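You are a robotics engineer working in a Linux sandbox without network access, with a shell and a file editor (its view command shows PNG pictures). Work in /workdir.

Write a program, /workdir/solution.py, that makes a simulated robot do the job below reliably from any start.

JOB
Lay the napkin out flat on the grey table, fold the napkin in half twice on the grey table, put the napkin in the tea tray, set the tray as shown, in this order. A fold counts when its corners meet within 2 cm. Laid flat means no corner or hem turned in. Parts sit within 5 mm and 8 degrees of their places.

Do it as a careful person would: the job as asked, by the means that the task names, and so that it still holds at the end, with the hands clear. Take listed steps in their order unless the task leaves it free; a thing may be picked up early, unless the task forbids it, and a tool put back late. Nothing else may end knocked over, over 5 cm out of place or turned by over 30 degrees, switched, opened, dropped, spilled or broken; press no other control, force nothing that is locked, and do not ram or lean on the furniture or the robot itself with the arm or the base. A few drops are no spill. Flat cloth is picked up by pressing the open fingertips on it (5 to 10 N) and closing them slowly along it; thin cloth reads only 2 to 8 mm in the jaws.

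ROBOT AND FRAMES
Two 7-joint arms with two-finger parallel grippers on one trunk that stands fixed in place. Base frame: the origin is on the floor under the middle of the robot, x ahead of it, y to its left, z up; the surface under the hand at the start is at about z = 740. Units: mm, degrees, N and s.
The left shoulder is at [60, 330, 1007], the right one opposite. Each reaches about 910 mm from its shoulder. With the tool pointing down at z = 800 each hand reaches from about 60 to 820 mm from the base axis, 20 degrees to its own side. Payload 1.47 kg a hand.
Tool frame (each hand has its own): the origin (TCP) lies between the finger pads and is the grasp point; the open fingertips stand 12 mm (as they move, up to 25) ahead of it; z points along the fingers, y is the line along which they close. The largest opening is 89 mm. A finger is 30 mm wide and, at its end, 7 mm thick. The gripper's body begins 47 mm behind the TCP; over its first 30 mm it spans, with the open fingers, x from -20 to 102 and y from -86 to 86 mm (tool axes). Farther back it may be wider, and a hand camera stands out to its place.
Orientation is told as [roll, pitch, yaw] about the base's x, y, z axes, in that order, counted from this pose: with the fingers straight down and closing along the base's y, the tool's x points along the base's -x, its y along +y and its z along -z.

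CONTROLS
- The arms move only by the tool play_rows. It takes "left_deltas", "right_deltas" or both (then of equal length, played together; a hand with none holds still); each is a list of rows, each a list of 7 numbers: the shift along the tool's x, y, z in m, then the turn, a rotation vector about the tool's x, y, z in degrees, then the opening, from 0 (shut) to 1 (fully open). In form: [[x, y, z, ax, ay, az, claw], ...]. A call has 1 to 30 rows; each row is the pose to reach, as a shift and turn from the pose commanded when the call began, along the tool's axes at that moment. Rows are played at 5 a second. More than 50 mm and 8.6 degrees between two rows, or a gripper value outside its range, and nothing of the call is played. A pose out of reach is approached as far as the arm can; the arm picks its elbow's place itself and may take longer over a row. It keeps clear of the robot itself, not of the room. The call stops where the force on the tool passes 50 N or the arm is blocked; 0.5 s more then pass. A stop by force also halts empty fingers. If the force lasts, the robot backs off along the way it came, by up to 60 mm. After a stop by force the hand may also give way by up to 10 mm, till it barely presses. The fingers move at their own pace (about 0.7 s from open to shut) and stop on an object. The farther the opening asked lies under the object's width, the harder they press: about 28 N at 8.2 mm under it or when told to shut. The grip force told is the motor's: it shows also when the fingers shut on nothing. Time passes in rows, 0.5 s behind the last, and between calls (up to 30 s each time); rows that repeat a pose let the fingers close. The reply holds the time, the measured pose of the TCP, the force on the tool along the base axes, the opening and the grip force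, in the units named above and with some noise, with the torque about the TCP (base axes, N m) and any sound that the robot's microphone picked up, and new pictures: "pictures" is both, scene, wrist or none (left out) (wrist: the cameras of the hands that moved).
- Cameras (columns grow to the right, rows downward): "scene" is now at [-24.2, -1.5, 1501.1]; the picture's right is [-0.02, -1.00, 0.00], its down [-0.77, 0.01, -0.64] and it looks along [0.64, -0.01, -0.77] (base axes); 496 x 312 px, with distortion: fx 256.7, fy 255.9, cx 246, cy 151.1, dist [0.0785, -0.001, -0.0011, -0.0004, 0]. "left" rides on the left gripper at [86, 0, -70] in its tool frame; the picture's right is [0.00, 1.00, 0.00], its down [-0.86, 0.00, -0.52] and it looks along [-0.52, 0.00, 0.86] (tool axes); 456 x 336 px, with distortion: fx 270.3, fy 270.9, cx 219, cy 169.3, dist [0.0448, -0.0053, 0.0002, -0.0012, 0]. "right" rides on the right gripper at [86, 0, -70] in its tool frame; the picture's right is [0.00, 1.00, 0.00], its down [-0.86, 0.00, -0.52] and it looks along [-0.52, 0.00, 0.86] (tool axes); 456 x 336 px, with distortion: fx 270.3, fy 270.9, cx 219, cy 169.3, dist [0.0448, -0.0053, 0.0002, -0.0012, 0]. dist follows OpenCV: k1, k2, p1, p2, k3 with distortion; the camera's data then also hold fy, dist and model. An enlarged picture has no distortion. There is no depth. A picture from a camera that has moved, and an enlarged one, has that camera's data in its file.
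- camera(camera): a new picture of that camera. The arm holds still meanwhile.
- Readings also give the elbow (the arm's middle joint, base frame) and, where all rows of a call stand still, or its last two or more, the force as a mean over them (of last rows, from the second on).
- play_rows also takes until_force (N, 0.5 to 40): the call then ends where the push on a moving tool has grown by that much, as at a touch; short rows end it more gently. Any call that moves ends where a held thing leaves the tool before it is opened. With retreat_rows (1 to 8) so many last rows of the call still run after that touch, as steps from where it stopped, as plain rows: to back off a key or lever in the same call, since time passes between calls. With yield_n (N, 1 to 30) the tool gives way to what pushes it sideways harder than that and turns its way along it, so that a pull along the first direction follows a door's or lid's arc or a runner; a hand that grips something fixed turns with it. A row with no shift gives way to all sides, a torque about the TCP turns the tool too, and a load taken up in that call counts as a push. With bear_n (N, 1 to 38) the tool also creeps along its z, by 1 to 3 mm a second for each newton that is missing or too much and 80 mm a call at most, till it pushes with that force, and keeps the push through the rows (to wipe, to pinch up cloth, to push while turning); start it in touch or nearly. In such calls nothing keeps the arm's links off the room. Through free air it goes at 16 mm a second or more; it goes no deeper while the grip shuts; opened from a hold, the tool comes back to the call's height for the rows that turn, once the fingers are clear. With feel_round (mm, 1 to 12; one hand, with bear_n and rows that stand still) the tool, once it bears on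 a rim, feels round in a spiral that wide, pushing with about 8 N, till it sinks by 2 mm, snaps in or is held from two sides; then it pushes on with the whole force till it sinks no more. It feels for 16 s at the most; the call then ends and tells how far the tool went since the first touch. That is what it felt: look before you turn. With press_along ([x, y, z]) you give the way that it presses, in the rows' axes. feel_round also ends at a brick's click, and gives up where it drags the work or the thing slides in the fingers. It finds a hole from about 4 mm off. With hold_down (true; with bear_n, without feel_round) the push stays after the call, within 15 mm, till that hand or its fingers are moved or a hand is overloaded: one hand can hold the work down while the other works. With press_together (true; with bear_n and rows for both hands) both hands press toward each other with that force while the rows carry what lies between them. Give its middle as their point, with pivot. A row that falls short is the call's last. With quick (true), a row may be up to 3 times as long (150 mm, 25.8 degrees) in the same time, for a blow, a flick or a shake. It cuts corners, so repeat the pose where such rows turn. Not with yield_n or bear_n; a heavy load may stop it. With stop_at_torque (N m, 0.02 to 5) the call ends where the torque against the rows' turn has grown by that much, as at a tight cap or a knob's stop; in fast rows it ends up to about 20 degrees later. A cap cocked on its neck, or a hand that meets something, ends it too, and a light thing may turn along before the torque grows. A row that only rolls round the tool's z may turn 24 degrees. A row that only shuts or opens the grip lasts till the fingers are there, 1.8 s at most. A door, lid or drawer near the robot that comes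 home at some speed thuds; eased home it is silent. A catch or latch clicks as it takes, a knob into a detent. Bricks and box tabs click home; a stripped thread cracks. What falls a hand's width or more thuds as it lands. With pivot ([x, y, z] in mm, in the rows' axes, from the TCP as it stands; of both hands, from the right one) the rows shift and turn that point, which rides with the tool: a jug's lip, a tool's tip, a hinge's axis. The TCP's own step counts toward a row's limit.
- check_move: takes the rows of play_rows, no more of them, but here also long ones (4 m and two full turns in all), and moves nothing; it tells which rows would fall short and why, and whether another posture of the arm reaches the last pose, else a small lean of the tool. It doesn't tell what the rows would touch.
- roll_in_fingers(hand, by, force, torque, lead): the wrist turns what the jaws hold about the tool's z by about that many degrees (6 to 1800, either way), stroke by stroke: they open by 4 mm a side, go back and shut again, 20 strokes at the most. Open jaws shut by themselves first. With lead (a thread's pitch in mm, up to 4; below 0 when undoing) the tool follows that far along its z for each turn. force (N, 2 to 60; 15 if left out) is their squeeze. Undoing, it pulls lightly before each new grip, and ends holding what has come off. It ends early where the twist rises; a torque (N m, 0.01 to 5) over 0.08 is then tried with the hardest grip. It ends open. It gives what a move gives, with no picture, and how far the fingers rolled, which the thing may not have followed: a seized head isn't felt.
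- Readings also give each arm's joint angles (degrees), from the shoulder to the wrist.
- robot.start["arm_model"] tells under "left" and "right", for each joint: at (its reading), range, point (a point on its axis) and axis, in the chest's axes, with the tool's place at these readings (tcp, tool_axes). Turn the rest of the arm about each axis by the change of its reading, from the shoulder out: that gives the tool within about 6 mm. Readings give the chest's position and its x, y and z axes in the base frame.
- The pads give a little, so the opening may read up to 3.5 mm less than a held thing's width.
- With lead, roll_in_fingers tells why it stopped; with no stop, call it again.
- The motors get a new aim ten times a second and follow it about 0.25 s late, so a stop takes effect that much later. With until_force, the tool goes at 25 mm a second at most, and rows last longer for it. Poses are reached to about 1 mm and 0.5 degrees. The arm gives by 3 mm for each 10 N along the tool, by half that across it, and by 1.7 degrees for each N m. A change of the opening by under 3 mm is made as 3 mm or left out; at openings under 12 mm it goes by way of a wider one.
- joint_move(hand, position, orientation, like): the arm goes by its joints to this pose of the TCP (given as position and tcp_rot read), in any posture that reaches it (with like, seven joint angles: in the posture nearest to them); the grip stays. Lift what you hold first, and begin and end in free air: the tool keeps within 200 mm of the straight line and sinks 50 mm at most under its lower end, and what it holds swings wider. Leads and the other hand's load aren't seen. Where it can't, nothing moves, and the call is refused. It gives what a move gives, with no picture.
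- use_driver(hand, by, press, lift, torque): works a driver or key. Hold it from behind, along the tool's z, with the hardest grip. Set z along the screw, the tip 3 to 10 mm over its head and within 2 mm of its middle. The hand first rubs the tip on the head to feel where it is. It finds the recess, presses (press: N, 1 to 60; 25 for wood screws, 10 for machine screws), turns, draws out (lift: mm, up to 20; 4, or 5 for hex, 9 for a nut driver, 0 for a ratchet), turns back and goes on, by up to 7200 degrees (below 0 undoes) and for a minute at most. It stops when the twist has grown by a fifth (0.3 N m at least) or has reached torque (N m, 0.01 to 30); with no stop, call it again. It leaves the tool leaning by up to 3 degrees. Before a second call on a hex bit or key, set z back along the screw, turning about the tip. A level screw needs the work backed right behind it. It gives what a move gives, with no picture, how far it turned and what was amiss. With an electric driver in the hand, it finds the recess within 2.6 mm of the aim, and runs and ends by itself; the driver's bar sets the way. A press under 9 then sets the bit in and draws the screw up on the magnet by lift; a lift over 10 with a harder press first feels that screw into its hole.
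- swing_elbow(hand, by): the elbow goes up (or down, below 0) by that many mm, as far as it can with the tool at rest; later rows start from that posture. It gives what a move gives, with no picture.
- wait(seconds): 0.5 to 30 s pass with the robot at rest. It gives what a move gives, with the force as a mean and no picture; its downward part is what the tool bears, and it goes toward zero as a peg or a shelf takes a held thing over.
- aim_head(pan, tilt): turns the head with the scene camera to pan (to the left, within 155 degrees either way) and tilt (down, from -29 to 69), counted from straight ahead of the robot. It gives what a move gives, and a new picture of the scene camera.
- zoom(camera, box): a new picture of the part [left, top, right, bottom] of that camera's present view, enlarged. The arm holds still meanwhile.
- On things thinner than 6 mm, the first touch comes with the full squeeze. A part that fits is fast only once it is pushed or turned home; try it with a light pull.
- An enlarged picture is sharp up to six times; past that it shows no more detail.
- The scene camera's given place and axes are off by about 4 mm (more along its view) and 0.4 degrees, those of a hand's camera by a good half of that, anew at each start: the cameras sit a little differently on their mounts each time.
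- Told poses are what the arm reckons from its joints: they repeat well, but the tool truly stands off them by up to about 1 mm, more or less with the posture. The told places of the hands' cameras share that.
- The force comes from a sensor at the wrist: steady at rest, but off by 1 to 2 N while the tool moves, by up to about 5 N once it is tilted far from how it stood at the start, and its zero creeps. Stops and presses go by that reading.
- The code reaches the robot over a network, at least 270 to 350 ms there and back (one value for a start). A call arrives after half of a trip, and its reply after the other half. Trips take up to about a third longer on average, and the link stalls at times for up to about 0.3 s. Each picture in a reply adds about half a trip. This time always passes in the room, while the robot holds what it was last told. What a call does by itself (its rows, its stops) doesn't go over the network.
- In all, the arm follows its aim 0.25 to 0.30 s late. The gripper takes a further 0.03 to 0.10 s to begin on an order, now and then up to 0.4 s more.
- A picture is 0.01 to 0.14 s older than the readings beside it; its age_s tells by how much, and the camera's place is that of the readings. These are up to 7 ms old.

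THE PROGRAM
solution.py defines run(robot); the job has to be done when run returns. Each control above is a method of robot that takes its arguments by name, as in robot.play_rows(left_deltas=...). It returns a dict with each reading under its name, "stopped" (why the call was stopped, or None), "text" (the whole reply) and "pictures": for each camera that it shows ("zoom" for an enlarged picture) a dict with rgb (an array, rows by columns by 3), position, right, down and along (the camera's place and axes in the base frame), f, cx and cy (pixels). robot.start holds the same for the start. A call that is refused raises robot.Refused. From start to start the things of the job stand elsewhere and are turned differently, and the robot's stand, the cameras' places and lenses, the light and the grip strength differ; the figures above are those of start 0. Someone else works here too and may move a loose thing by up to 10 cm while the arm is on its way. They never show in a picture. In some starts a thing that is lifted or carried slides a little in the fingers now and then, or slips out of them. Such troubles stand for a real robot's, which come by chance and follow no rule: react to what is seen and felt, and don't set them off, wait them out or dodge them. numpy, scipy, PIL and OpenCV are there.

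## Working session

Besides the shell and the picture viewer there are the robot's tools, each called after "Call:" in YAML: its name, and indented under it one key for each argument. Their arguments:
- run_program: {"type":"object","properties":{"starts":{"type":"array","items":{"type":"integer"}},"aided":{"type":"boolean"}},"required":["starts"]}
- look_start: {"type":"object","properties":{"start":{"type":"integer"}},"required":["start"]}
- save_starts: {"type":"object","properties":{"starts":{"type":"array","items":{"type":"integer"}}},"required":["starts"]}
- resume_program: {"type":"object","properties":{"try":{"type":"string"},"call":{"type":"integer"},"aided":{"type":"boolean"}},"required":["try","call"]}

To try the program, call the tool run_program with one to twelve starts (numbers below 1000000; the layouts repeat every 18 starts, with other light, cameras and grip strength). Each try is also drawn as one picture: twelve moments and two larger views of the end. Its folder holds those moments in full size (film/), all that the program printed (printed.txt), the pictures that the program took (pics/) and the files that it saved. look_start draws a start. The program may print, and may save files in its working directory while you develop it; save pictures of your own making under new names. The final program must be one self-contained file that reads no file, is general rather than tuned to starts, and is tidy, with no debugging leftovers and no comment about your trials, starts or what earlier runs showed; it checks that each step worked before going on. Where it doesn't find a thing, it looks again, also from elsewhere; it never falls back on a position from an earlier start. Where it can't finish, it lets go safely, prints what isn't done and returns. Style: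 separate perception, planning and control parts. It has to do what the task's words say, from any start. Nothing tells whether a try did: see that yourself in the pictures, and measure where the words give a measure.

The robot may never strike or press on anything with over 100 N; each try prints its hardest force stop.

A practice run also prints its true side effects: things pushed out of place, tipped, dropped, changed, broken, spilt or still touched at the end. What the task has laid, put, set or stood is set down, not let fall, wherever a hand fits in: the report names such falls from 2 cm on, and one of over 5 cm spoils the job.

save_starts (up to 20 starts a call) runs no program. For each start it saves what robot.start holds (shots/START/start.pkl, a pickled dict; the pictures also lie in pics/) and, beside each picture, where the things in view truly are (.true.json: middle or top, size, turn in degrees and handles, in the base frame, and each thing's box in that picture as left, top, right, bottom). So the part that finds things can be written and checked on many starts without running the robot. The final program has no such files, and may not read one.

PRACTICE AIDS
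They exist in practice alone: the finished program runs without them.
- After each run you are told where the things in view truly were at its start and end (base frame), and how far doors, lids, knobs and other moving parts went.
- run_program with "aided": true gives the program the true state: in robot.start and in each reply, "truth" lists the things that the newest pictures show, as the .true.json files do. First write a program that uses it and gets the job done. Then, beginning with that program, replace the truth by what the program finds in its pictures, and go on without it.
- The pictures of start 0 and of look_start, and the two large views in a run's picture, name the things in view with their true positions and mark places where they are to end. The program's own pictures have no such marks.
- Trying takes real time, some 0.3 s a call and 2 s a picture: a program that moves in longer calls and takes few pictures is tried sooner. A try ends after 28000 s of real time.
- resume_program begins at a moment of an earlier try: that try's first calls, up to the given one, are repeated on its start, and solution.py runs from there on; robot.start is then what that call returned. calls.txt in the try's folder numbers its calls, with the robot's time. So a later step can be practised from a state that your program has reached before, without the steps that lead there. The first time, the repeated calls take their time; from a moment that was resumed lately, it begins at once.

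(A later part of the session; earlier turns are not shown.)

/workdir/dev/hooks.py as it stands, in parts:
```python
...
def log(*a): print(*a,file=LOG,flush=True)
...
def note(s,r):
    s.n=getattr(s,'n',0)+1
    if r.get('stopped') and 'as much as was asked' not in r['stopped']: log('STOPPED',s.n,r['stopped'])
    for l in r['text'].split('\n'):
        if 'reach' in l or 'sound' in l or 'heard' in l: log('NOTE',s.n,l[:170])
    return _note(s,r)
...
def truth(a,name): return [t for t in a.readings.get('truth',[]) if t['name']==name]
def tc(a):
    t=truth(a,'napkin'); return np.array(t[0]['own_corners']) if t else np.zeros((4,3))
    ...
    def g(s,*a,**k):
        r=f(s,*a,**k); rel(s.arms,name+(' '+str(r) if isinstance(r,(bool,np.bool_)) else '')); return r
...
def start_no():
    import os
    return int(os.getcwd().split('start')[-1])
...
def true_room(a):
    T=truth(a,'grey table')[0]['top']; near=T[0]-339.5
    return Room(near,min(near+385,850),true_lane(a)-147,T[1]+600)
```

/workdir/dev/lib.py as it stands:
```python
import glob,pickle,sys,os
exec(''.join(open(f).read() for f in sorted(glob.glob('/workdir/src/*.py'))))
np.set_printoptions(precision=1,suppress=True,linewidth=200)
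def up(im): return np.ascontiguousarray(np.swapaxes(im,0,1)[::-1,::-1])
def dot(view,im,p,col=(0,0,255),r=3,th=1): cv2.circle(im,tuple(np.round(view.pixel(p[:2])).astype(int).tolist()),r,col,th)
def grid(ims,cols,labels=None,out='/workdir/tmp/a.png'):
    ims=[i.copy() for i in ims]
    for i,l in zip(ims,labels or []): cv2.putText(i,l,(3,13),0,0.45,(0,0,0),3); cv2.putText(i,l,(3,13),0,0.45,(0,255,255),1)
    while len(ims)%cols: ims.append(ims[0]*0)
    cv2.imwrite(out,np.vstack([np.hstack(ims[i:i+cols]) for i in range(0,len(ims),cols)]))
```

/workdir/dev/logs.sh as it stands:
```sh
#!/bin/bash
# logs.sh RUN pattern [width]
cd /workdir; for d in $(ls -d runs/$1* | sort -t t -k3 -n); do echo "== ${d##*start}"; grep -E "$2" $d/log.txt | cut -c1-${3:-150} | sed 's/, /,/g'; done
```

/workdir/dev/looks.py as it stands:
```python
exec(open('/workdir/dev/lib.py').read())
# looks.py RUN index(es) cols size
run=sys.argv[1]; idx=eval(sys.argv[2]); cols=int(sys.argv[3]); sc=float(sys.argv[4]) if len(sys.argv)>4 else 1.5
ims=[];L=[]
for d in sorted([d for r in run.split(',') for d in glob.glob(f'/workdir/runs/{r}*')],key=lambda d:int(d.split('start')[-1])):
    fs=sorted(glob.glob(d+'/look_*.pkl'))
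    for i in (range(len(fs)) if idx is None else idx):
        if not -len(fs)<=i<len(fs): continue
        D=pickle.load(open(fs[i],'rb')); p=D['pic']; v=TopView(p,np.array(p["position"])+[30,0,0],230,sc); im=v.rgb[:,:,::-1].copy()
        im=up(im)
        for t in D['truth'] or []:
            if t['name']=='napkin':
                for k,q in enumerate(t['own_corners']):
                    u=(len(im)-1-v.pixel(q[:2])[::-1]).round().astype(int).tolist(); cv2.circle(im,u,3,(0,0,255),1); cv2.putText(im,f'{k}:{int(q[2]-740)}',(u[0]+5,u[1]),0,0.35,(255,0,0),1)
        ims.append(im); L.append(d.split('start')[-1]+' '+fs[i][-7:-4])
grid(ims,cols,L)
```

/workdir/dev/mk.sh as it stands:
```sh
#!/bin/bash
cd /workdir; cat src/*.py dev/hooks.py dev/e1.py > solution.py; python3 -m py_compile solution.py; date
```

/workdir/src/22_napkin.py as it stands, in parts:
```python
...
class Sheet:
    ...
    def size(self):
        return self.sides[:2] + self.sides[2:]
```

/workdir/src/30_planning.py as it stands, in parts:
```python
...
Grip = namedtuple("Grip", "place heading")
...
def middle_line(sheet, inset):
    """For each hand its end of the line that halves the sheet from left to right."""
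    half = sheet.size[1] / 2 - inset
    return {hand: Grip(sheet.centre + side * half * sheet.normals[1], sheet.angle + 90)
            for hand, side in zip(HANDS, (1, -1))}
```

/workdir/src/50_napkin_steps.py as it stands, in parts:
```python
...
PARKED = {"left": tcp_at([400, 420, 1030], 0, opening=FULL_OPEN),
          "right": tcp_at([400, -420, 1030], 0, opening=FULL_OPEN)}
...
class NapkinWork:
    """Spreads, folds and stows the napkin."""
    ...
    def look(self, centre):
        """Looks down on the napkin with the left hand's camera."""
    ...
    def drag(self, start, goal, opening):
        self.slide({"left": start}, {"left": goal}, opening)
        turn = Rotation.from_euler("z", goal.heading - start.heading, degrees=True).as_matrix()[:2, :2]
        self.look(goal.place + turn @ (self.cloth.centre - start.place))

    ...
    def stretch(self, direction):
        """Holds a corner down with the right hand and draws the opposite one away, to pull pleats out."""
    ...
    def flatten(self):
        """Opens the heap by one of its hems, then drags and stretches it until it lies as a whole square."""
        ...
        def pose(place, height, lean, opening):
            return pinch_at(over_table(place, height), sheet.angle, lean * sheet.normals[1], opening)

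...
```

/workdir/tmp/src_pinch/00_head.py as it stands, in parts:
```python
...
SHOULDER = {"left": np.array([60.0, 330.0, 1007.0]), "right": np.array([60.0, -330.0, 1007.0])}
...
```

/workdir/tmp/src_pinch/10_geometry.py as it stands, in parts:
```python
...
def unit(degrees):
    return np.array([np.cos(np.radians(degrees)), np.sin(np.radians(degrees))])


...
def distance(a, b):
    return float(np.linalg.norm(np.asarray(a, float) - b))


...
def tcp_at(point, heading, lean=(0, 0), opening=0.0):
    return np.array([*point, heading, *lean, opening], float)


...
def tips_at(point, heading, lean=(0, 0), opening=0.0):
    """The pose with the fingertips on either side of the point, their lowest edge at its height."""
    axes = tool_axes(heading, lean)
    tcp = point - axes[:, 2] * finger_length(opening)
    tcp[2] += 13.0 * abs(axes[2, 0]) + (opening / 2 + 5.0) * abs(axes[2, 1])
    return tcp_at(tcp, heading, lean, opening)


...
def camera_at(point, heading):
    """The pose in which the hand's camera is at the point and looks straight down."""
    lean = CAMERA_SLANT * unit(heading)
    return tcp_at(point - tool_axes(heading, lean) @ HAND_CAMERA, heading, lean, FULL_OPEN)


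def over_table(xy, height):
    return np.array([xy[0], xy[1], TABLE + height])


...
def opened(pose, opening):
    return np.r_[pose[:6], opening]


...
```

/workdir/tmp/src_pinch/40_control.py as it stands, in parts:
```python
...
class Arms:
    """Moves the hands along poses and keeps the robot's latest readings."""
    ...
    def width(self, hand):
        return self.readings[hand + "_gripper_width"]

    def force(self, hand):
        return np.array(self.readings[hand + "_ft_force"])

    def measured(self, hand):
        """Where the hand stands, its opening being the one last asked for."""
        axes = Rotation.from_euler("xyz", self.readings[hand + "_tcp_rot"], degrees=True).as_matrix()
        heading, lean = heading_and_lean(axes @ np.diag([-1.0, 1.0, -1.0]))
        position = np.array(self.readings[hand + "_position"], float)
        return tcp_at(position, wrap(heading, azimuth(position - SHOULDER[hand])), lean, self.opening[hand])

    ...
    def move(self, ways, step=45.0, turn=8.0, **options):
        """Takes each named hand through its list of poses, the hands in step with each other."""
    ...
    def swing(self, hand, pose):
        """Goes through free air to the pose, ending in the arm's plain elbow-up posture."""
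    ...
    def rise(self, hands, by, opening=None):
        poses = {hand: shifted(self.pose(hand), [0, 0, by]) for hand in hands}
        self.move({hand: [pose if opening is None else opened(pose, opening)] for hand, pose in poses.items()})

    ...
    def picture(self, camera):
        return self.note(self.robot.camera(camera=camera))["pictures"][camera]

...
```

View /workdir/tmp/a.png

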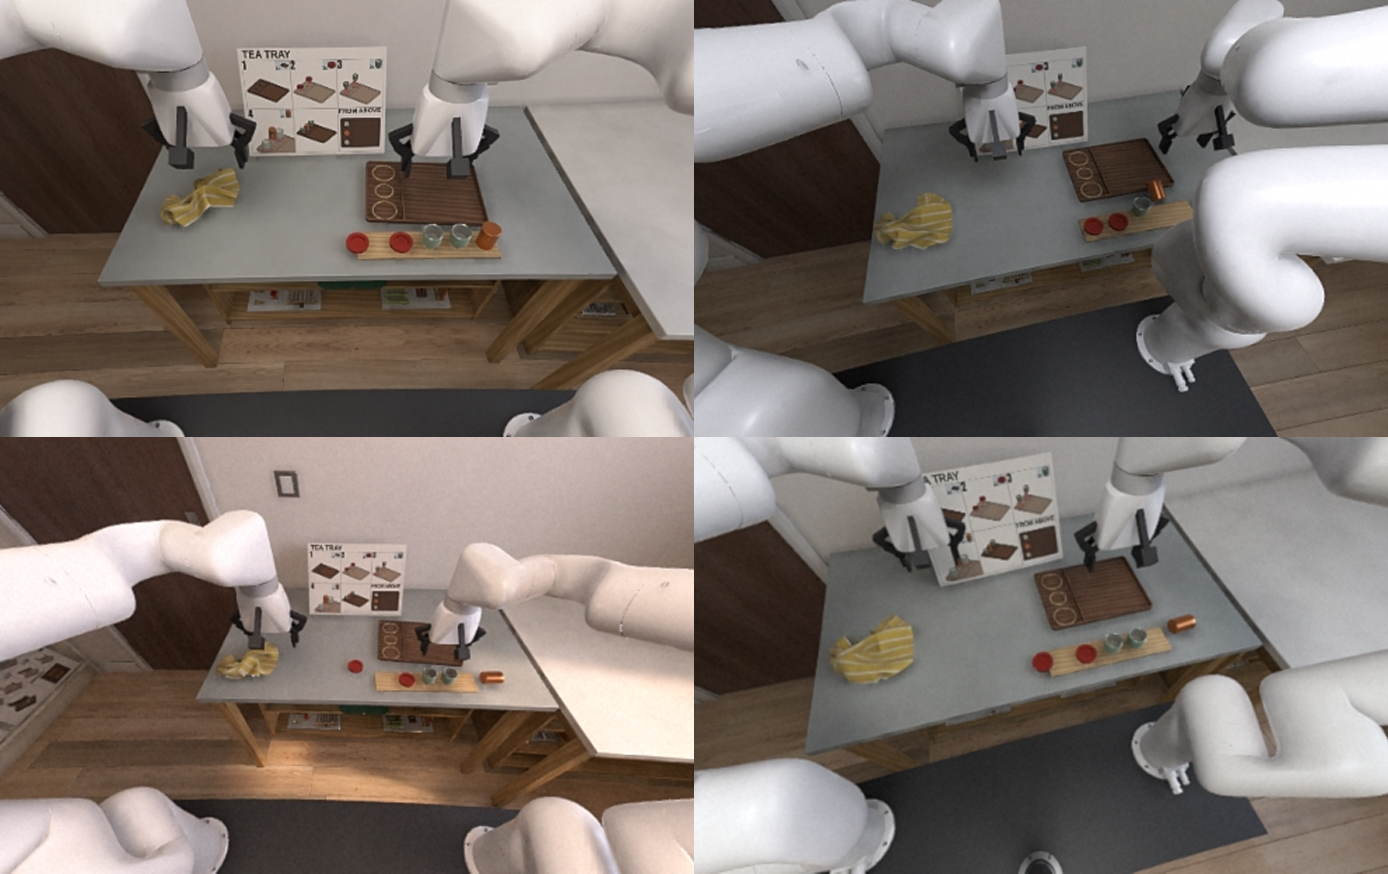

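```bash
cd /workdir && cat > dev/e1.py <<'E'
def snap(a,h,pose,name,swing=False):
    try:
        (a.swing if swing else a.go)(h,pose)
        p=a.picture(h); pickle.dump(dict(pic=p,truth=a.readings['truth'],pose=a.measured(h)),open(name+'.pkl','wb'))
        e=distance(a.measured(h)[:3],pose[:3])
        if e>3: log('short',name,round(e))
    except Exception as e: log('snapfail',name,str(e)[:100])
def collect(a,w):
    T0=list(a.readings['truth']); cx,cy=truth(a,'grey table')[0]['top'][:2]
    a.swing('left',tcp_at([250,620,1030],0,opening=88.8)); a.swing('right',tcp_at([250,-620,1030],0,opening=88.8))
    p=a.note(a.robot.aim_head(pan=0,tilt=55))['pictures']['scene']; pickle.dump(dict(pic=p,truth=a.readings['truth']),open('scene.pkl','wb')); T0=list(a.readings['truth'])
    snap(a,'right',camera_at(over_table([w.room.near+150,cy-180],480),0),'over',True)
    tray=[t for t in T0 if t['name']=='tea tray' and 'centre' in t][0]; mid=np.array(tray['centre'][:2])-107*unit(tray['yaw'])
    for h in (0,90,-90): snap(a,'right',camera_at(over_table(mid,260),h),f'ring{h}',True)
    for k,t in enumerate([t for t in T0 if t['name'] in('red saucer','green tea beaker','copper tea caddy')]):
        c=np.array(t['centre'][:2]); 
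        snap(a,'right',camera_at(over_table(c,250),90 if c[1]<-330 else -90),f'top{k}',True)
        snap(a,'right',tcp_at(over_table(c,140),90,opening=88.8),f'hover{k}',True)
def cop(a,h,zero,heading):
    F=a.force(h)-zero[h][0]; T=np.array(a.readings[h+'_torque'])-zero[h][1]
    r=np.array([-T[1]*1000-22*F[0],T[0]*1000-22*F[1]])/max(F[2],1)
    return r@unit(heading-90),F[2]
def trial(w,op,force,mode):
    a=w.arms; g=middle_line(w.sheet,14); n=w.sheet.normals[0]; C0=tc(a); tilt={h:0.0 for h in g}
    def tips(h,z,o=op):
        p=opened(tips_at(over_table(g[h].place,z),g[h].heading,opening=op),o); p[4:6]=tilt[h]*n; return p
    a.move({h:[tips(h,130),tips(h,8),tips(h,8),tips(h,8)] for h in g})
    zero={h:(a.force(h),np.array(a.readings[h+'_torque'])) for h in g}
    kw=dict(yield_n=5) if mode=='yield' else {}
    def rows(r): return a.note(a.robot.play_rows(left_deltas=r['left'],right_deltas=r['right'],bear_n=force,**kw))
    rows({h:[[0,0,0,0,0,0,op/88.8]]*10 for h in g}); cs=[[cop(a,h,zero,g[h].heading) for h in g]]
    if mode=='level':
        for i in range(3):
            c={h:cop(a,h,zero,g[h].heading)[0] for h in g}
            if max(abs(v) for v in c.values())<5: break
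            rows({h:[[0,0,0,SG*0.5*c[h]/(op/2+3),0,0,op/88.8]]*4 for h in g}); cs.append([cop(a,h,zero,g[h].heading) for h in g])
    kw={}
    rows({h:[[0,0,0,0,0,0,o/88.8] for o in np.linspace(op,0,11)] for h in g})
    for h in g: a.opening[h]=0
    m1=(tc(a)-C0)[:,:2]@n; F=[a.force(h)[2] for h in g]
    a.rise(g,40); m2=(tc(a)-C0)[:,:2]@n
    log('TR',op,force,mode,'cop',[np.round(np.array(c)[:,0]).astype(int).tolist() for c in cs],'F',np.round(F),'mv',m1.round().astype(int).tolist(),m2.round().astype(int).tolist(),'asym',round(m2[0]+m2[1]),round(m2[2]+m2[3]),'w',a.width('left'),a.width('right'))
    a.move({h:[tips(h,8,0),tips(h,8,30),tips(h,8,30),tips(h,100,30)] for h in g},step=20)
    w.look(w.sheet.centre)
SG=1
@guarded
def run(robot):
    a=Arms(robot); w=NapkinWork(a); w.room=true_room(a); c=np.array(truth(a,'napkin')[0]['centre'][:2])
    collect(a,w)
    a.swing('right',PARKED['right']); w.look(c)
    V=[(50,7,''),(50,10,'level'),(50,7,'yield'),(32,10,'level'),(70,10,'')]
    for k in range(4):
        w.flatten(); log('FLAT')
        while distance(middle_line(w.sheet, 0)["right"].place, SHOULDER["right"][:2]) > 695:
            start = w.sheet.centre - (w.sheet.size[1] / 2 - 30) * w.sheet.normals[1]
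            w.drag(Grip(start, 90 + w.sheet.angle), Grip(np.array([w.room.near + 165, w.room.right + 30]), 90), 80)
        trial(w,*V[(k+start_no())%5])
        w.stretch(-135); w.stretch(-45)
E
bash dev/mk.sh
```

```text
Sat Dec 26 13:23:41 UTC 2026
```

Call:
run_program:
  starts: [0,1,2,3,7,8,10,12,13,15,16,17]
  aided: true

```text
start 0: the program ran to its end; ended at 809 s after 334 calls; force stops 0; side effects: none; picture: runs/035_start0/film.png
truly, at the start (base frame, mm): napkin middle [649.0, 396.0, 759.0], its own corners [[604.0, 395.0, 742.0], [635.0, 484.0, 752.0], [712.0, 349.0, 785.0], [630.0, 299.0, 741.0]], 28% lying open; grey table top [750.0, -35.0, 740.0], turned 90.0 degrees; tea tray top [669.0, -277.0, 745.0], turned -94.0 degrees; tea tray middle [672.0, -228.0, 749.0], turned -94.0 degrees; red saucer middle [492.0, -37.0, 756.0], turned -118.0 degrees; green tea beaker middle [492.0, -218.0, 774.0], turned -90.0 degrees; red saucer middle [492.0, -146.0, 756.0], turned -90.0 degrees; green tea beaker middle [492.0, -286.0, 774.0], turned -90.0 degrees; copper tea caddy middle [492.0, -354.0, 779.0], turned -90.0 degrees; cup board middle [492.0, -210.0, 744.0], turned -90.0 degrees
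truly, at the end (base frame, mm): napkin middle [648.0, 214.0, 742.0], its own corners [[769.0, 45.0, 741.0], [490.0, 102.0, 743.0], [532.0, 389.0, 741.0], [808.0, 322.0, 741.0]], 90% lying open; grey table top [750.0, -35.0, 740.0], turned 90.0 degrees; tea tray top [669.0, -277.0, 745.0], turned -94.0 degrees; tea tray middle [672.0, -228.0, 749.0], turned -94.0 degrees; red saucer middle [492.0, -37.0, 756.0], turned -118.0 degrees; green tea beaker middle [492.0, -218.0, 774.0], turned -90.0 degrees; red saucer middle [492.0, -146.0, 756.0], turned -90.0 degrees; green tea beaker middle [492.0, -286.0, 774.0], turned -90.0 degrees; copper tea caddy middle [492.0, -354.0, 779.0], turned -90.0 degrees; cup board middle [492.0, -210.0, 744.0], turned -90.0 degrees
truly, parts that move: green mailer left front ear turns from 90 (shut) to 0 (open) degrees: -0 at the start, -0 to -0 on the way, -0 at the end
EXC

start 1: the program ran to its end; ended at 530 s after 225 calls; force stops 0; side effects: none; picture: runs/035_start1/film.png
truly, at the start (base frame, mm): napkin middle [562.0, 254.0, 758.0], its own corners [[488.0, 256.0, 741.0], [553.0, 337.0, 747.0], [694.0, 296.0, 741.0], [535.0, 155.0, 741.0]], 33% lying open; grey table top [700.0, -185.0, 740.0], turned 90.0 degrees; tea tray top [642.0, -423.0, 745.0], turned -92.0 degrees; tea tray middle [644.0, -373.0, 749.0], turned -92.0 degrees; red saucer middle [444.0, -207.0, 756.0], turned -89.0 degrees; green tea beaker middle [446.0, -354.0, 774.0], turned -89.0 degrees; red saucer middle [445.0, -282.0, 756.0], turned -89.0 degrees; green tea beaker middle [447.0, -422.0, 774.0], turned -89.0 degrees; copper tea caddy middle [456.0, -545.0, 774.0], turned 178.0 degrees; cup board middle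 [446.0, -346.0, 744.0], turned -89.0 degrees
truly, at the end (base frame, mm): napkin middle [628.0, 125.0, 741.0], its own corners [[473.0, -2.0, 741.0], [494.0, 280.0, 741.0], [782.0, 257.0, 741.0], [763.0, -35.0, 749.0]], 96% lying open; grey table top [700.0, -185.0, 740.0], turned 90.0 degrees; tea tray top [642.0, -423.0, 745.0], turned -92.0 degrees; tea tray middle [644.0, -373.0, 749.0], turned -92.0 degrees; red saucer middle [444.0, -207.0, 756.0], turned -89.0 degrees; green tea beaker middle [446.0, -354.0, 774.0], turned -89.0 degrees; red saucer middle [445.0, -282.0, 756.0], turned -89.0 degrees; green tea beaker middle [447.0, -422.0, 774.0], turned -89.0 degrees; copper tea caddy middle [456.0, -545.0, 774.0], turned 178.0 degrees; cup board middle [446.0, -346.0, 744.0], turned -89.0 degrees

start 2: the program ran to its end; ended at 526 s after 214 calls; force stops 0; side effects: none; picture: runs/035_start2/film.png
truly, at the start (base frame, mm): napkin middle [491.0, 306.0, 759.0], its own corners [[437.0, 329.0, 741.0], [508.0, 400.0, 746.0], [609.0, 294.0, 745.0], [447.0, 232.0, 743.0]], 34% lying open; grey table top [650.0, -185.0, 740.0], turned 90.0 degrees; tea tray top [599.0, -429.0, 745.0], turned -93.0 degrees; tea tray middle [602.0, -379.0, 749.0], turned -93.0 degrees; red saucer middle [407.0, -182.0, 755.0], turned -28.0 degrees; green tea beaker middle [392.0, -368.0, 774.0], turned -90.0 degrees; red saucer middle [392.0, -296.0, 756.0], turned -90.0 degrees; green tea beaker middle [401.0, -592.0, 765.0], turned -126.0 degrees; copper tea caddy middle [392.0, -504.0, 779.0], turned -90.0 degrees; cup board middle [392.0, -360.0, 744.0], turned -90.0 degrees
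truly, at the end (base frame, mm): napkin middle [563.0, 119.0, 741.0], its own corners [[404.0, -4.0, 749.0], [434.0, 281.0, 741.0], [720.0, 245.0, 741.0], [693.0, -48.0, 741.0]], 96% lying open; grey table top [650.0, -185.0, 740.0], turned 90.0 degrees; tea tray top [599.0, -429.0, 745.0], turned -93.0 degrees; tea tray middle [602.0, -379.0, 749.0], turned -93.0 degrees; red saucer middle [407.0, -182.0, 755.0], turned -28.0 degrees; green tea beaker middle [392.0, -368.0, 774.0], turned -90.0 degrees; red saucer middle [392.0, -296.0, 756.0], turned -90.0 degrees; green tea beaker middle [401.0, -592.0, 765.0], turned -126.0 degrees; copper tea caddy middle [392.0, -504.0, 779.0], turned -90.0 degrees; cup board middle [392.0, -360.0, 744.0], turned -90.0 degrees

start 3: the program ran to its end; ended at 428 s after 171 calls; force stops 0; side effects: none; picture: runs/035_start3/film.png
truly, at the start (base frame, mm): napkin middle [423.0, 373.0, 759.0], its own corners [[384.0, 388.0, 741.0], [456.0, 447.0, 746.0], [547.0, 358.0, 755.0], [359.0, 281.0, 741.0]], 33% lying open; grey table top [600.0, -85.0, 740.0], turned 90.0 degrees; tea tray top [528.0, -315.0, 745.0], turned -90.0 degrees; tea tray middle [528.0, -265.0, 749.0], turned -90.0 degrees; red saucer middle [530.0, -32.0, 747.0], turned -64.0 degrees; green tea beaker middle [342.0, -268.0, 774.0], turned -90.0 degrees; red saucer middle [342.0, -196.0, 756.0], turned -90.0 degrees; green tea beaker middle [360.0, -370.0, 774.0], turned 72.0 degrees; copper tea caddy middle [386.0, -475.0, 770.0], turned 126.0 degrees; cup board middle [342.0, -260.0, 744.0], turned -90.0 degrees; tea tray leaflet middle [793.0, 39.0, 873.0], turned -94.0 degrees
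truly, at the end (base frame, mm): napkin middle [572.0, 305.0, 742.0], its own corners [[408.0, 429.0, 751.0], [687.0, 461.0, 741.0], [704.0, 170.0, 742.0], [457.0, 155.0, 746.0]], 89% lying open; grey table top [600.0, -85.0, 740.0], turned 90.0 degrees; tea tray top [528.0, -315.0, 745.0], turned -90.0 degrees; tea tray middle [528.0, -265.0, 749.0], turned -90.0 degrees; red saucer middle [530.0, -32.0, 747.0], turned -64.0 degrees; green tea beaker middle [342.0, -268.0, 774.0], turned -90.0 degrees; red saucer middle [342.0, -196.0, 756.0], turned -90.0 degrees; green tea beaker middle [360.0, -370.0, 774.0], turned 72.0 degrees; copper tea caddy middle [386.0, -475.0, 770.0], turned 126.0 degrees; cup board middle [342.0, -260.0, 744.0], turned -90.0 degrees
truly, parts that move: door lever turns from 0 (shut) to 40 (open) degrees: -0 at the start, -0 to -0 on the way, -0 at the end

start 7: the program ran to its end; ended at 402 s after 170 calls; force stops 0; side effects: none; picture: runs/035_start7/film.png
truly, at the start (base frame, mm): napkin middle [511.0, 256.0, 761.0], its own corners [[458.0, 283.0, 741.0], [546.0, 337.0, 746.0], [605.0, 231.0, 767.0], [462.0, 174.0, 742.0]], 33% lying open; grey table top [650.0, -235.0, 740.0], turned 90.0 degrees; tea tray top [607.0, -469.0, 745.0], turned -90.0 degrees; tea tray middle [607.0, -419.0, 749.0], turned -90.0 degrees; red saucer middle [392.0, -270.0, 756.0], turned -90.0 degrees; green tea beaker middle [415.0, -419.0, 774.0], turned -19.0 degrees; red saucer middle [392.0, -346.0, 756.0], turned -90.0 degrees; green tea beaker middle [417.0, -639.0, 765.0], turned -41.0 degrees; copper tea caddy middle [469.0, -495.0, 771.0], turned 71.0 degrees; cup board middle [392.0, -410.0, 744.0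], turned -90.0 degrees
truly, at the end (base frame, mm): napkin middle [616.0, 189.0, 741.0], its own corners [[459.0, 330.0, 744.0], [752.0, 340.0, 741.0], [771.0, 47.0, 741.0], [480.0, 39.0, 741.0]], 97% lying open; grey table top [650.0, -235.0, 740.0], turned 90.0 degrees; tea tray top [607.0, -469.0, 745.0], turned -90.0 degrees; tea tray middle [607.0, -419.0, 749.0], turned -90.0 degrees; red saucer middle [392.0, -270.0, 756.0], turned -90.0 degrees; green tea beaker middle [415.0, -419.0, 774.0], turned -19.0 degrees; red saucer middle [392.0, -346.0, 756.0], turned -90.0 degrees; green tea beaker middle [417.0, -639.0, 765.0], turned -41.0 degrees; copper tea caddy middle [469.0, -495.0, 771.0], turned 71.0 degrees; cup board middle [392.0, -410.0, 744.0], turned -90.0 degrees
truly, parts that move: door lever turns from 0 (shut) to 40 (open) degrees: -0 at the start, -0 to -0 on the way, -0 at the end

start 8: the program ran to its end; ended at 321 s after 134 calls; force stops 0; side effects: tt cloth is still touched; picture: runs/035_start8/film.png
truly, at the start (base frame, mm): napkin middle [606.0, 389.0, 758.0], its own corners [[557.0, 414.0, 741.0], [623.0, 482.0, 755.0], [736.0, 383.0, 741.0], [553.0, 331.0, 741.0]], 33% lying open; grey table top [800.0, -85.0, 740.0], turned 90.0 degrees; tea tray top [740.0, -330.0, 745.0], turned -95.0 degrees; tea tray middle [744.0, -280.0, 749.0], turned -95.0 degrees; red saucer middle [606.0, -27.0, 747.0], turned 66.0 degrees; green tea beaker middle [542.0, -281.0, 774.0], turned -89.0 degrees; red saucer middle [542.0, -209.0, 756.0], turned -89.0 degrees; green tea beaker middle [543.0, -349.0, 774.0], turned -89.0 degrees; copper tea caddy middle [557.0, -503.0, 762.0], turned -177.0 degrees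; cup board middle [542.0, -273.0, 744.0], turned -89.0 degrees
truly, at the end (base frame, mm): napkin middle [651.0, 166.0, 747.0], its own corners [[521.0, 28.0, 741.0], [555.0, 318.0, 741.0], [800.0, 293.0, 741.0], [720.0, 15.0, 751.0]], 77% lying open; grey table top [800.0, -85.0, 740.0], turned 90.0 degrees; tea tray top [740.0, -330.0, 745.0], turned -95.0 degrees; tea tray middle [744.0, -280.0, 749.0], turned -95.0 degrees; red saucer middle [606.0, -27.0, 747.0], turned 66.0 degrees; green tea beaker middle [542.0, -281.0, 774.0], turned -89.0 degrees; red saucer middle [542.0, -209.0, 756.0], turned -89.0 degrees; cup board middle [542.0, -273.0, 744.0], turned -89.0 degrees; tea tray leaflet middle [1014.0, -26.0, 873.0], turned -90.0 degrees
truly, parts that move: green mailer left front ear turns from 90 (shut) to 0 (open) degrees: -0 at the start, -0 to -0 on the way, -0 at the end
EXC

start 10: the program ran to its end; ended at 617 s after 273 calls; force stops 0; side effects: none; picture: runs/035_start10/film.png
truly, at the start (base frame, mm): napkin middle [531.0, 195.0, 758.0], its own corners [[509.0, 224.0, 741.0], [587.0, 261.0, 759.0], [638.0, 106.0, 741.0], [457.0, 156.0, 742.0]], 34% lying open; grey table top [650.0, -235.0, 740.0], turned 90.0 degrees; tea tray top [604.0, -490.0, 745.0], turned -90.0 degrees; tea tray middle [605.0, -440.0, 749.0], turned -90.0 degrees; red saucer middle [407.0, -214.0, 752.0], turned 100.0 degrees; green tea beaker middle [392.0, -418.0, 774.0], turned -90.0 degrees; red saucer middle [392.0, -346.0, 756.0], turned -90.0 degrees; green tea beaker middle [415.0, -486.0, 774.0], turned -94.0 degrees; copper tea caddy middle [430.0, -632.0, 770.0], turned -152.0 degrees; cup board middle [392.0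, -410.0, 744.0], turned -90.0 degrees; tea tray leaflet middle [849.0, -95.0, 873.0], turned -90.0 degrees
truly, at the end (base frame, mm): napkin middle [548.0, 87.0, 742.0], its own corners [[378.0, -15.0, 747.0], [437.0, 259.0, 741.0], [712.0, 193.0, 741.0], [642.0, -61.0, 741.0]], 91% lying open; grey table top [650.0, -235.0, 740.0], turned 90.0 degrees; tea tray top [604.0, -490.0, 745.0], turned -90.0 degrees; tea tray middle [605.0, -440.0, 749.0], turned -90.0 degrees; red saucer middle [407.0, -214.0, 752.0], turned 100.0 degrees; green tea beaker middle [392.0, -418.0, 774.0], turned -90.0 degrees; red saucer middle [392.0, -346.0, 756.0], turned -90.0 degrees; green tea beaker middle [415.0, -486.0, 774.0], turned -94.0 degrees; copper tea caddy middle [430.0, -632.0, 770.0], turned -152.0 degrees; cup board middle [392.0, -410.0, 744.0], turned -90.0 degrees
EXC

start 12: the program ran to its end; ended at 403 s after 149 calls; force stops 0; side effects: none; picture: runs/035_start12/film.png
truly, at the start (base frame, mm): napkin middle [532.0, 286.0, 757.0], its own corners [[462.0, 284.0, 740.0], [543.0, 385.0, 763.0], [670.0, 322.0, 741.0], [496.0, 222.0, 741.0]], 34% lying open; grey table top [700.0, -135.0, 740.0], turned 90.0 degrees; tea tray top [653.0, -389.0, 745.0], turned -87.0 degrees; tea tray middle [651.0, -339.0, 749.0], turned -87.0 degrees; red saucer middle [459.0, -116.0, 752.0], turned 26.0 degrees; green tea beaker middle [442.0, -318.0, 774.0], turned -90.0 degrees; red saucer middle [442.0, -246.0, 756.0], turned -90.0 degrees; green tea beaker middle [461.0, -404.0, 774.0], turned 64.0 degrees; copper tea caddy middle [470.0, -537.0, 762.0], turned -178.0 degrees; cup board middle [442.0, -310.0, 744.0], turned -90.0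 degrees
truly, at the end (base frame, mm): napkin middle [579.0, 235.0, 741.0], its own corners [[388.0, 323.0, 743.0], [662.0, 419.0, 741.0], [770.0, 146.0, 741.0], [492.0, 50.0, 741.0]], 98% lying open; grey table top [700.0, -135.0, 740.0], turned 90.0 degrees; tea tray top [653.0, -389.0, 745.0], turned -87.0 degrees; tea tray middle [651.0, -339.0, 749.0], turned -87.0 degrees; red saucer middle [459.0, -116.0, 752.0], turned 26.0 degrees; green tea beaker middle [442.0, -318.0, 774.0], turned -90.0 degrees; red saucer middle [442.0, -246.0, 756.0], turned -90.0 degrees; green tea beaker middle [461.0, -404.0, 774.0], turned 64.0 degrees; copper tea caddy middle [470.0, -537.0, 762.0], turned -178.0 degrees; cup board middle [442.0, -310.0, 744.0], turned -90.0 degrees

start 13: the program ran to its end; ended at 447 s after 178 calls; force stops 0; side effects: none; picture: runs/035_start13/film.png
truly, at the start (base frame, mm): napkin middle [653.0, 408.0, 758.0], its own corners [[547.0, 418.0, 741.0], [652.0, 494.0, 745.0], [792.0, 414.0, 741.0], [610.0, 330.0, 741.0]], 35% lying open; grey table top [750.0, -35.0, 740.0], turned 90.0 degrees; tea tray top [678.0, -306.0, 745.0], turned -97.0 degrees; tea tray middle [684.0, -256.0, 749.0], turned -97.0 degrees; red saucer middle [492.0, -70.0, 756.0], turned -90.0 degrees; green tea beaker middle [492.0, -218.0, 774.0], turned -90.0 degrees; red saucer middle [492.0, -146.0, 756.0], turned -90.0 degrees; green tea beaker middle [499.0, -433.0, 765.0], turned -7.0 degrees; copper tea caddy middle [501.0, -327.0, 779.0], turned 18.0 degrees; cup board middle [492.0, -210.0, 744.0], turned -90.0 degrees
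truly, at the end (base frame, mm): napkin middle [619.0, 210.0, 741.0], its own corners [[448.0, 330.0, 744.0], [733.0, 378.0, 741.0], [792.0, 89.0, 741.0], [503.0, 44.0, 741.0]], 97% lying open; grey table top [750.0, -35.0, 740.0], turned 90.0 degrees; tea tray top [678.0, -306.0, 745.0], turned -97.0 degrees; tea tray middle [684.0, -256.0, 749.0], turned -97.0 degrees; red saucer middle [492.0, -70.0, 756.0], turned -90.0 degrees; green tea beaker middle [492.0, -218.0, 774.0], turned -90.0 degrees; red saucer middle [492.0, -146.0, 756.0], turned -90.0 degrees; green tea beaker middle [499.0, -433.0, 765.0], turned -7.0 degrees; copper tea caddy middle [501.0, -327.0, 779.0], turned 18.0 degrees; cup board middle [492.0, -210.0, 744.0], turned -90.0 degrees
truly, parts that move: green mailer left front ear turns from 90 (shut) to 0 (open) degrees: -0 at the start, -0 to -0 on the way, -0 at the end; green mailer front wall turns from 90 (shut) to 0 (open) degrees: -0 at the start, -0 to -0 on the way, -0 at the end

start 15: the program ran to its end; ended at 437 s after 179 calls; force stops 0; side effects: none; picture: runs/035_start15/film.png
truly, at the start (base frame, mm): napkin middle [566.0, 354.0, 758.0], its own corners [[534.0, 374.0, 741.0], [585.0, 439.0, 748.0], [691.0, 336.0, 741.0], [519.0, 277.0, 741.0]], 33% lying open; grey table top [650.0, -85.0, 740.0], turned 90.0 degrees; tea tray top [598.0, -349.0, 745.0], turned -88.0 degrees; tea tray middle [596.0, -299.0, 749.0], turned -88.0 degrees; red saucer middle [406.0, -66.0, 752.0], turned 90.0 degrees; green tea beaker middle [408.0, -279.0, 774.0], turned -156.0 degrees; red saucer middle [396.0, -193.0, 756.0], turned -91.0 degrees; green tea beaker middle [416.0, -488.0, 765.0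], turned 171.0 degrees; copper tea caddy middle [408.0, -416.0, 779.0], turned 85.0 degrees; cup board middle [395.0, -257.0, 744.0], turned -91.0 degrees
truly, at the end (base frame, mm): napkin middle [455.0, 91.0, 742.0], its own corners [[287.0, 213.0, 735.0], [576.0, 258.0, 741.0], [622.0, -31.0, 741.0], [341.0, -74.0, 747.0]], 97% lying open; grey table top [650.0, -85.0, 740.0], turned 90.0 degrees; tea tray top [598.0, -349.0, 745.0], turned -88.0 degrees; tea tray middle [596.0, -299.0, 749.0], turned -88.0 degrees; red saucer middle [406.0, -66.0, 752.0], turned 90.0 degrees; green tea beaker middle [408.0, -279.0, 774.0], turned -156.0 degrees; red saucer middle [396.0, -193.0, 756.0], turned -91.0 degrees; green tea beaker middle [416.0, -488.0, 765.0], turned 171.0 degrees; copper tea caddy middle [408.0, -416.0, 779.0], turned 85.0 degrees; cup board middle [395.0, -257.0, 744.0], turned -91.0 degrees

start 16: the program ran to its end; ended at 242 s after 103 calls; force stops 0; side effects: tt cloth is still touched; picture: runs/035_start16/film.png
truly, at the start (base frame, mm): napkin middle [506.0, 260.0, 761.0], its own corners [[472.0, 281.0, 744.0], [554.0, 331.0, 760.0], [616.0, 215.0, 742.0], [450.0, 187.0, 741.0]], 30% lying open; grey table top [650.0, -185.0, 740.0], turned 90.0 degrees; tea tray top [605.0, -416.0, 745.0], turned -85.0 degrees; tea tray middle [601.0, -366.0, 749.0], turned -85.0 degrees; red saucer middle [462.0, -110.0, 747.0], turned 64.0 degrees; green tea beaker middle [392.0, -368.0, 774.0], turned -90.0 degrees; red saucer middle [392.0, -296.0, 756.0], turned -90.0 degrees; green tea beaker middle [392.0, -436.0, 774.0], turned -90.0 degrees; copper tea caddy middle [419.0, -591.0, 762.0], turned -7.0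 degrees; cup board middle [392.0, -360.0, 744.0], turned -90.0 degrees
truly, at the end (base frame, mm): napkin middle [544.0, 135.0, 747.0], its own corners [[414.0, 289.0, 741.0], [677.0, 271.0, 741.0], [661.0, -22.0, 741.0], [422.0, -7.0, 748.0]], 86% lying open; grey table top [650.0, -185.0, 740.0], turned 90.0 degrees; tea tray top [605.0, -416.0, 745.0], turned -85.0 degrees; tea tray middle [601.0, -366.0, 749.0], turned -85.0 degrees; red saucer middle [462.0, -110.0, 747.0], turned 64.0 degrees; green tea beaker middle [392.0, -368.0, 774.0], turned -90.0 degrees; red saucer middle [392.0, -296.0, 756.0], turned -90.0 degrees; green tea beaker middle [392.0, -436.0, 774.0], turned -90.0 degrees; tea tray leaflet middle [848.0, -84.0, 873.0], turned -88.0 degrees; cup board middle [392.0, -360.0, 744.0], turned -90.0 degrees
EXC

start 17: the program ran to its end; ended at 596 s after 256 calls; force stops 0; side effects: none; picture: runs/035_start17/film.png
truly, at the start (base frame, mm): napkin middle [499.0, 337.0, 754.0], its own corners [[441.0, 355.0, 741.0], [552.0, 410.0, 742.0], [627.0, 275.0, 741.0], [452.0, 267.0, 749.0]], 38% lying open; grey table top [600.0, -135.0, 740.0], turned 90.0 degrees; tea tray top [562.0, -386.0, 745.0], turned -89.0 degrees; tea tray middle [562.0, -336.0, 749.0], turned -89.0 degrees; red saucer middle [348.0, -123.0, 753.0], turned -103.0 degrees; green tea beaker middle [342.0, -318.0, 774.0], turned -90.0 degrees; red saucer middle [342.0, -246.0, 756.0], turned -90.0 degrees; green tea beaker middle [342.0, -386.0, 774.0], turned -90.0 degrees; copper tea caddy middle [367.0, -539.0, 762.0], turned 5.0 degrees; cup board middle [342.0, -310.0, 744.0], turned -90.0 degrees; tea tray leaflet middle [813.0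, -79.0, 873.0], turned -86.0 degrees
truly, at the end (base frame, mm): napkin middle [518.0, 134.0, 741.0], its own corners [[345.0, 26.0, 741.0], [403.0, 307.0, 741.0], [686.0, 245.0, 741.0], [630.0, -44.0, 741.0]], 96% lying open; grey table top [600.0, -135.0, 740.0], turned 90.0 degrees; tea tray top [562.0, -386.0, 745.0], turned -89.0 degrees; tea tray middle [562.0, -336.0, 749.0], turned -89.0 degrees; red saucer middle [348.0, -123.0, 753.0], turned -103.0 degrees; green tea beaker middle [342.0, -318.0, 774.0], turned -90.0 degrees; red saucer middle [342.0, -246.0, 756.0], turned -90.0 degrees; green tea beaker middle [342.0, -386.0, 774.0], turned -90.0 degrees; copper tea caddy middle [367.0, -539.0, 762.0], turned 5.0 degrees; cup board middle [342.0, -310.0, 744.0], turned -90.0 degrees
```

```bash
cd /workdir; bash dev/logs.sh 035 '^TR|snapfail|short|Failed|Error|Refused' 170 | sed "s/ cop / /; s/ asym / A /"
```

```text
== 0
snapfail ring-90 it found no way there; nothing moved
TR 50 7  [[-7,-5]] F [7. 7.] mv [26,-1,-29,17] [40,-7,-35,24] A 32 -11 w 2.0 2.0
TR 50 10 level [[-20,-8],[-12,-6],[-31,-10],[-28,-10]] F [9. 9.] mv [26,20,-21,24] [26,21,-31,22] A 47 -9 w 0.0 2.0
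TR 50 7 yield [[-8,-9]] F [7. 7.] mv [23,22,-17,-19] [39,43,-26,-27] A 82 -53 w 8.0 2.0
    raise Failed("the napkin does not come flat")
<run_path>.Failed: the napkin does not come flat
== 1
TR 50 10 level [[-26,-10],[-31,-7],[-31,-26],[-33,-28]] F [10.  9.] mv [31,6,-14,22] [42,-5,-26,32] A 38 6 w 2.0 2.0
TR 50 7 yield [[-16,-23]] F [7. 7.] mv [18,-20,-20,24] [10,-34,-25,30] A -23 4 w 2.0 2.0
TR 32 10 level [[-12,-14],[-18,-12],[-22,-16],[-23,-19]] F [10.  9.] mv [18,-8,-13,17] [24,-21,-28,27] A 3 -1 w 2.0 2.0
TR 70 10  [[-17,-14]] F [10. 10.] mv [36,34,-28,-29] [45,43,-40,-39] A 87 -79 w 2.4 2.8
== 2
TR 50 7 yield [[-12,-16]] F [7. 6.] mv [26,-14,-20,19] [34,-7,-33,25] A 27 -8 w 2.0 11.2
TR 32 10 level [[-13,-8],[-19,-9],[-25,-19],[-23,-19]] F [10. 10.] mv [16,12,-16,17] [13,17,-27,23] A 31 -5 w 0.0 2.0
TR 70 10  [[-18,0]] F [11.  8.] mv [36,-28,-29,35] [41,-35,-42,31] A 7 -11 w 2.4 2.0
TR 50 7  [[-11,-20]] F [7. 6.] mv [25,20,-16,-18] [33,25,-28,-23] A 58 -51 w 2.0 2.0
== 3
TR 32 10 level [[-10,-5],[-10,-2],[-14,-2],[-17,-4]] F [10. 10.] mv [19,6,-13,16] [13,9,-25,26] A 23 1 w 0.0 2.1
TR 70 10  [[-17,-11]] F [11.  9.] mv [34,-27,-32,33] [39,-37,-44,37] A 2 -8 w 2.8 2.1
TR 50 7  [[1,-5]] F [7. 7.] mv [25,-20,-17,21] [24,-26,-28,34] A -3 6 w 1.6 11.3
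TR 50 10 level [[-17,-13],[-21,-15],[-31,-18],[-33,-26]] F [ 9. 10.] mv [19,-17,-6,21] [25,-28,-21,29] A -3 8 w 10.3 11.3
== 7
TR 50 7 yield [[-12,-10]] F [6. 6.] mv [25,-15,-24,24] [29,-24,-38,33] A 6 -5 w 2.0 2.0
TR 32 10 level [[-18,-7],[-21,-6],[-18,-7],[-19,-14]] F [10. 10.] mv [18,17,-18,17] [16,19,-28,23] A 36 -5 w 0.0 2.0
TR 70 10  [[-16,-18]] F [10.  9.] mv [37,-25,-30,34] [45,-32,-42,41] A 13 -2 w 2.0 2.0
TR 50 7  [[-12,-13]] F [8. 8.] mv [23,-11,-19,22] [32,-18,-26,28] A 14 2 w 2.0 2.0
== 8
snapfail ring-90 it found no way there; nothing moved
snapfail top0 it found no way there; nothing moved
TR 32 10 level [[-14,-8],[-24,-6],[-23,-14],[-18,-16]] F [ 9. 10.] mv [17,15,-17,15] [14,17,-32,25] A 31 -7 w 0.0 2.0
    raise Failed("a move was stopped: " + reply["stopped"])
<run_path>.Failed: a move was stopped: stopped in row 1 (left hand): the held thing left the tool; the commanded pose is now the measured one
== 10
TR 50 7  [[-1,-8]] F [7. 7.] mv [16,-25,-22,16] [18,-33,-34,31] A -15 -3 w 1.7 1.9
    raise Failed("the napkin does not come flat")
<run_path>.Failed: the napkin does not come flat
== 12
TR 50 7 yield [[-7,2]] F [6. 7.] mv [8,-20,-24,11] [13,-32,-38,14] A -19 -24 w 2.4 2.4
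TR 32 10 level [[-11,-12],[-14,-10],[-17,-20],[-16,-22]] F [9. 9.] mv [17,11,-13,20] [14,16,-27,30] A 30 3 w 0.0 2.1
TR 70 10  [[-20,-31]] F [ 9. 11.] mv [36,-28,-28,35] [37,-47,-39,45] A -10 6 w 2.4 2.1
TR 50 7  [[-15,-26]] F [6. 8.] mv [25,-22,-12,21] [32,-31,-24,34] A 1 9 w 2.4 2.4
== 13
snapfail ring-90 it found no way there; nothing moved
TR 32 10 level [[-11,-7],[-14,-8],[-20,-16],[-19,-17]] F [10.  9.] mv [22,14,12,17] [20,15,12,17] A 35 29 w 0.0 0.0
TR 70 10  [[-16,-16]] F [10. 10.] mv [37,-28,-29,31] [49,-34,-40,42] A 15 2 w 2.8 2.0
TR 50 7  [[-10,-21]] F [7. 7.] mv [20,-21,-12,19] [33,-32,-23,36] A 1 13 w 2.4 2.0
TR 50 10 level [[-16,-20],[-16,-16],[-30,-30],[-32,-31]] F [12. 10.] mv [22,-23,-10,19] [29,-38,-24,29] A -9 5 w 2.0 2.0
== 15
TR 50 7  [[-5,-16]] F [8. 8.] mv [24,-6,-17,17] [37,-10,-26,30] A 27 4 w 2.0 2.0
TR 50 10 level [[-3,-16],[-2,-21],[-2,-30],[-4,-36]] F [10. 11.] mv [27,-26,-9,21] [36,-41,-25,22] A -5 -2 w 2.3 2.0
TR 50 7 yield [[2,-9]] F [7. 7.] mv [24,-21,-15,16] [27,-25,-29,22] A 2 -7 w 2.0 2.0
TR 32 10 level [[-19,-5],[-19,-6],[-21,-13],[-22,-19]] F [10.  9.] mv [14,-9,-12,17] [26,-22,-26,27] A 4 1 w 2.0 2.0
== 16
TR 50 10 level [[-10,-9],[-11,-10],[-10,-9],[-17,-24]] F [10.  9.] mv [26,-13,-13,21] [37,-11,-25,28] A 26 3 w 2.1 2.1
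    raise Failed("a move was stopped: " + reply["stopped"])
<run_path>.Failed: a move was stopped: stopped in row 1 (left hand): the held thing left the tool; the commanded pose is now the measured one
== 17
TR 50 7 yield [[-5,-17]] F [7. 7.] mv [29,-19,-20,17] [26,-26,-35,26] A 0 -8 w 2.1 11.3
TR 32 10 level [[-10,-16],[-14,-16],[-21,-24],[-21,-27]] F [ 8. 10.] mv [17,14,-16,17] [13,16,-24,26] A 28 2 w 0.0 2.1
TR 70 10  [[-13,-9]] F [10. 10.] mv [32,-30,-28,34] [47,-48,-39,44] A 0 6 w 2.1 2.1
TR 50 7  [[-18,-8]] F [8. 7.] mv [34,20,-14,-22] [46,25,-25,-37] A 70 -61 w 2.1 2.1
```

```bash
cd /workdir && grep -E "^sheet|FLAT|^TR" runs/035_start0/log.txt | tail -20 | cut -c1-70 | awk 'NR%2==0'; tail -12 runs/035_start8/log.txt | head -5 | cut -c1-160; python3 dev/looks.py 035_start0,035_start10 '[-9,-7,-5,-3,-1]' 5 1.6
```

```text
sheet [680.3 392.3] [278.8 285.9] 17.4 7.2 True 0
sheet [567.4 212. ] [281.9 281.6] 16.7 7.6 True 0
sheet [649.7 204.7] [276.5 279.4] -10.7 8.3 True 0
sheet [674.3 392.1] [279.1 285.5] 13.6 5.8 True 0
sheet [575.3 210.8] [280.2 281.7] 14.6 8.7 True 0
sheet [652.3 199.6] [272.8 276.3] -9.7 10.4 True 0
sheet [674.5 393.6] [276.8 284.6] 13.8 7.8 True 0
sheet [575.1 209.1] [278.5 280.3] 14.9 9.3 True 0
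sheet [655.9 196.6] [271.4 274.6] -10.6 11.6 True 0
    w.flatten(); log('FLAT')
sheet [649.9 169.9] [278.9 286.1] -9.1 22.3 True 3
STOPPED 132 stopped in row 1 (left hand): the held thing left the tool; the commanded pose is now the measured one
on.py", line 543, in rise
    self.move({hand: [pose if opening is None else opened(pose, opening)] for hand, pose in poses.items()})
    ~~~~~~~~~^^^^^^^^^^^^^^^^^^^^^^^^^^^^^^^^^^^^^^^^^^^^^^^^^^^^^^^^^^^^^^^^^^^^^^^^^^^^^^^^^^^^^^^^^^^^^^
```

View /workdir/tmp/a.png

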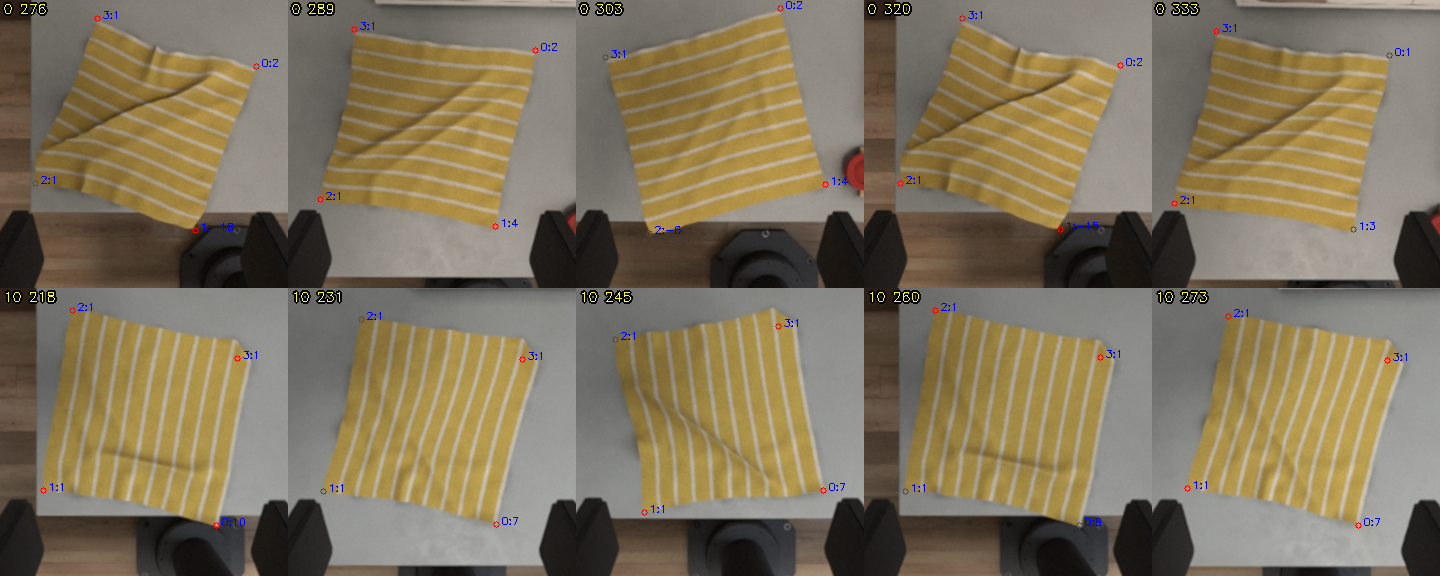

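```bash
cd /workdir && cat > tmp/t2.py <<'E'
exec(open('/workdir/dev/lib.py').read())
ims=[];L=[]
for s,n in ((7,'over'),(13,'over'),(8,'over'),(7,'ring0'),(13,'ring90'),(3,'ring-90'),(7,'top4'),(8,'top4'),(12,'top0'),(7,'hover4'),(13,'hover3'),(1,'top1')):
    D=pickle.load(open(f'/workdir/runs/035_start{s}/{n}.pkl','rb')); ims.append(D['pic']['rgb'][:,:,::-1]); L.append(f'{s} {n}')
grid(ims,3,L)
E
python3 tmp/t2.py
```

```text
(no output)
```

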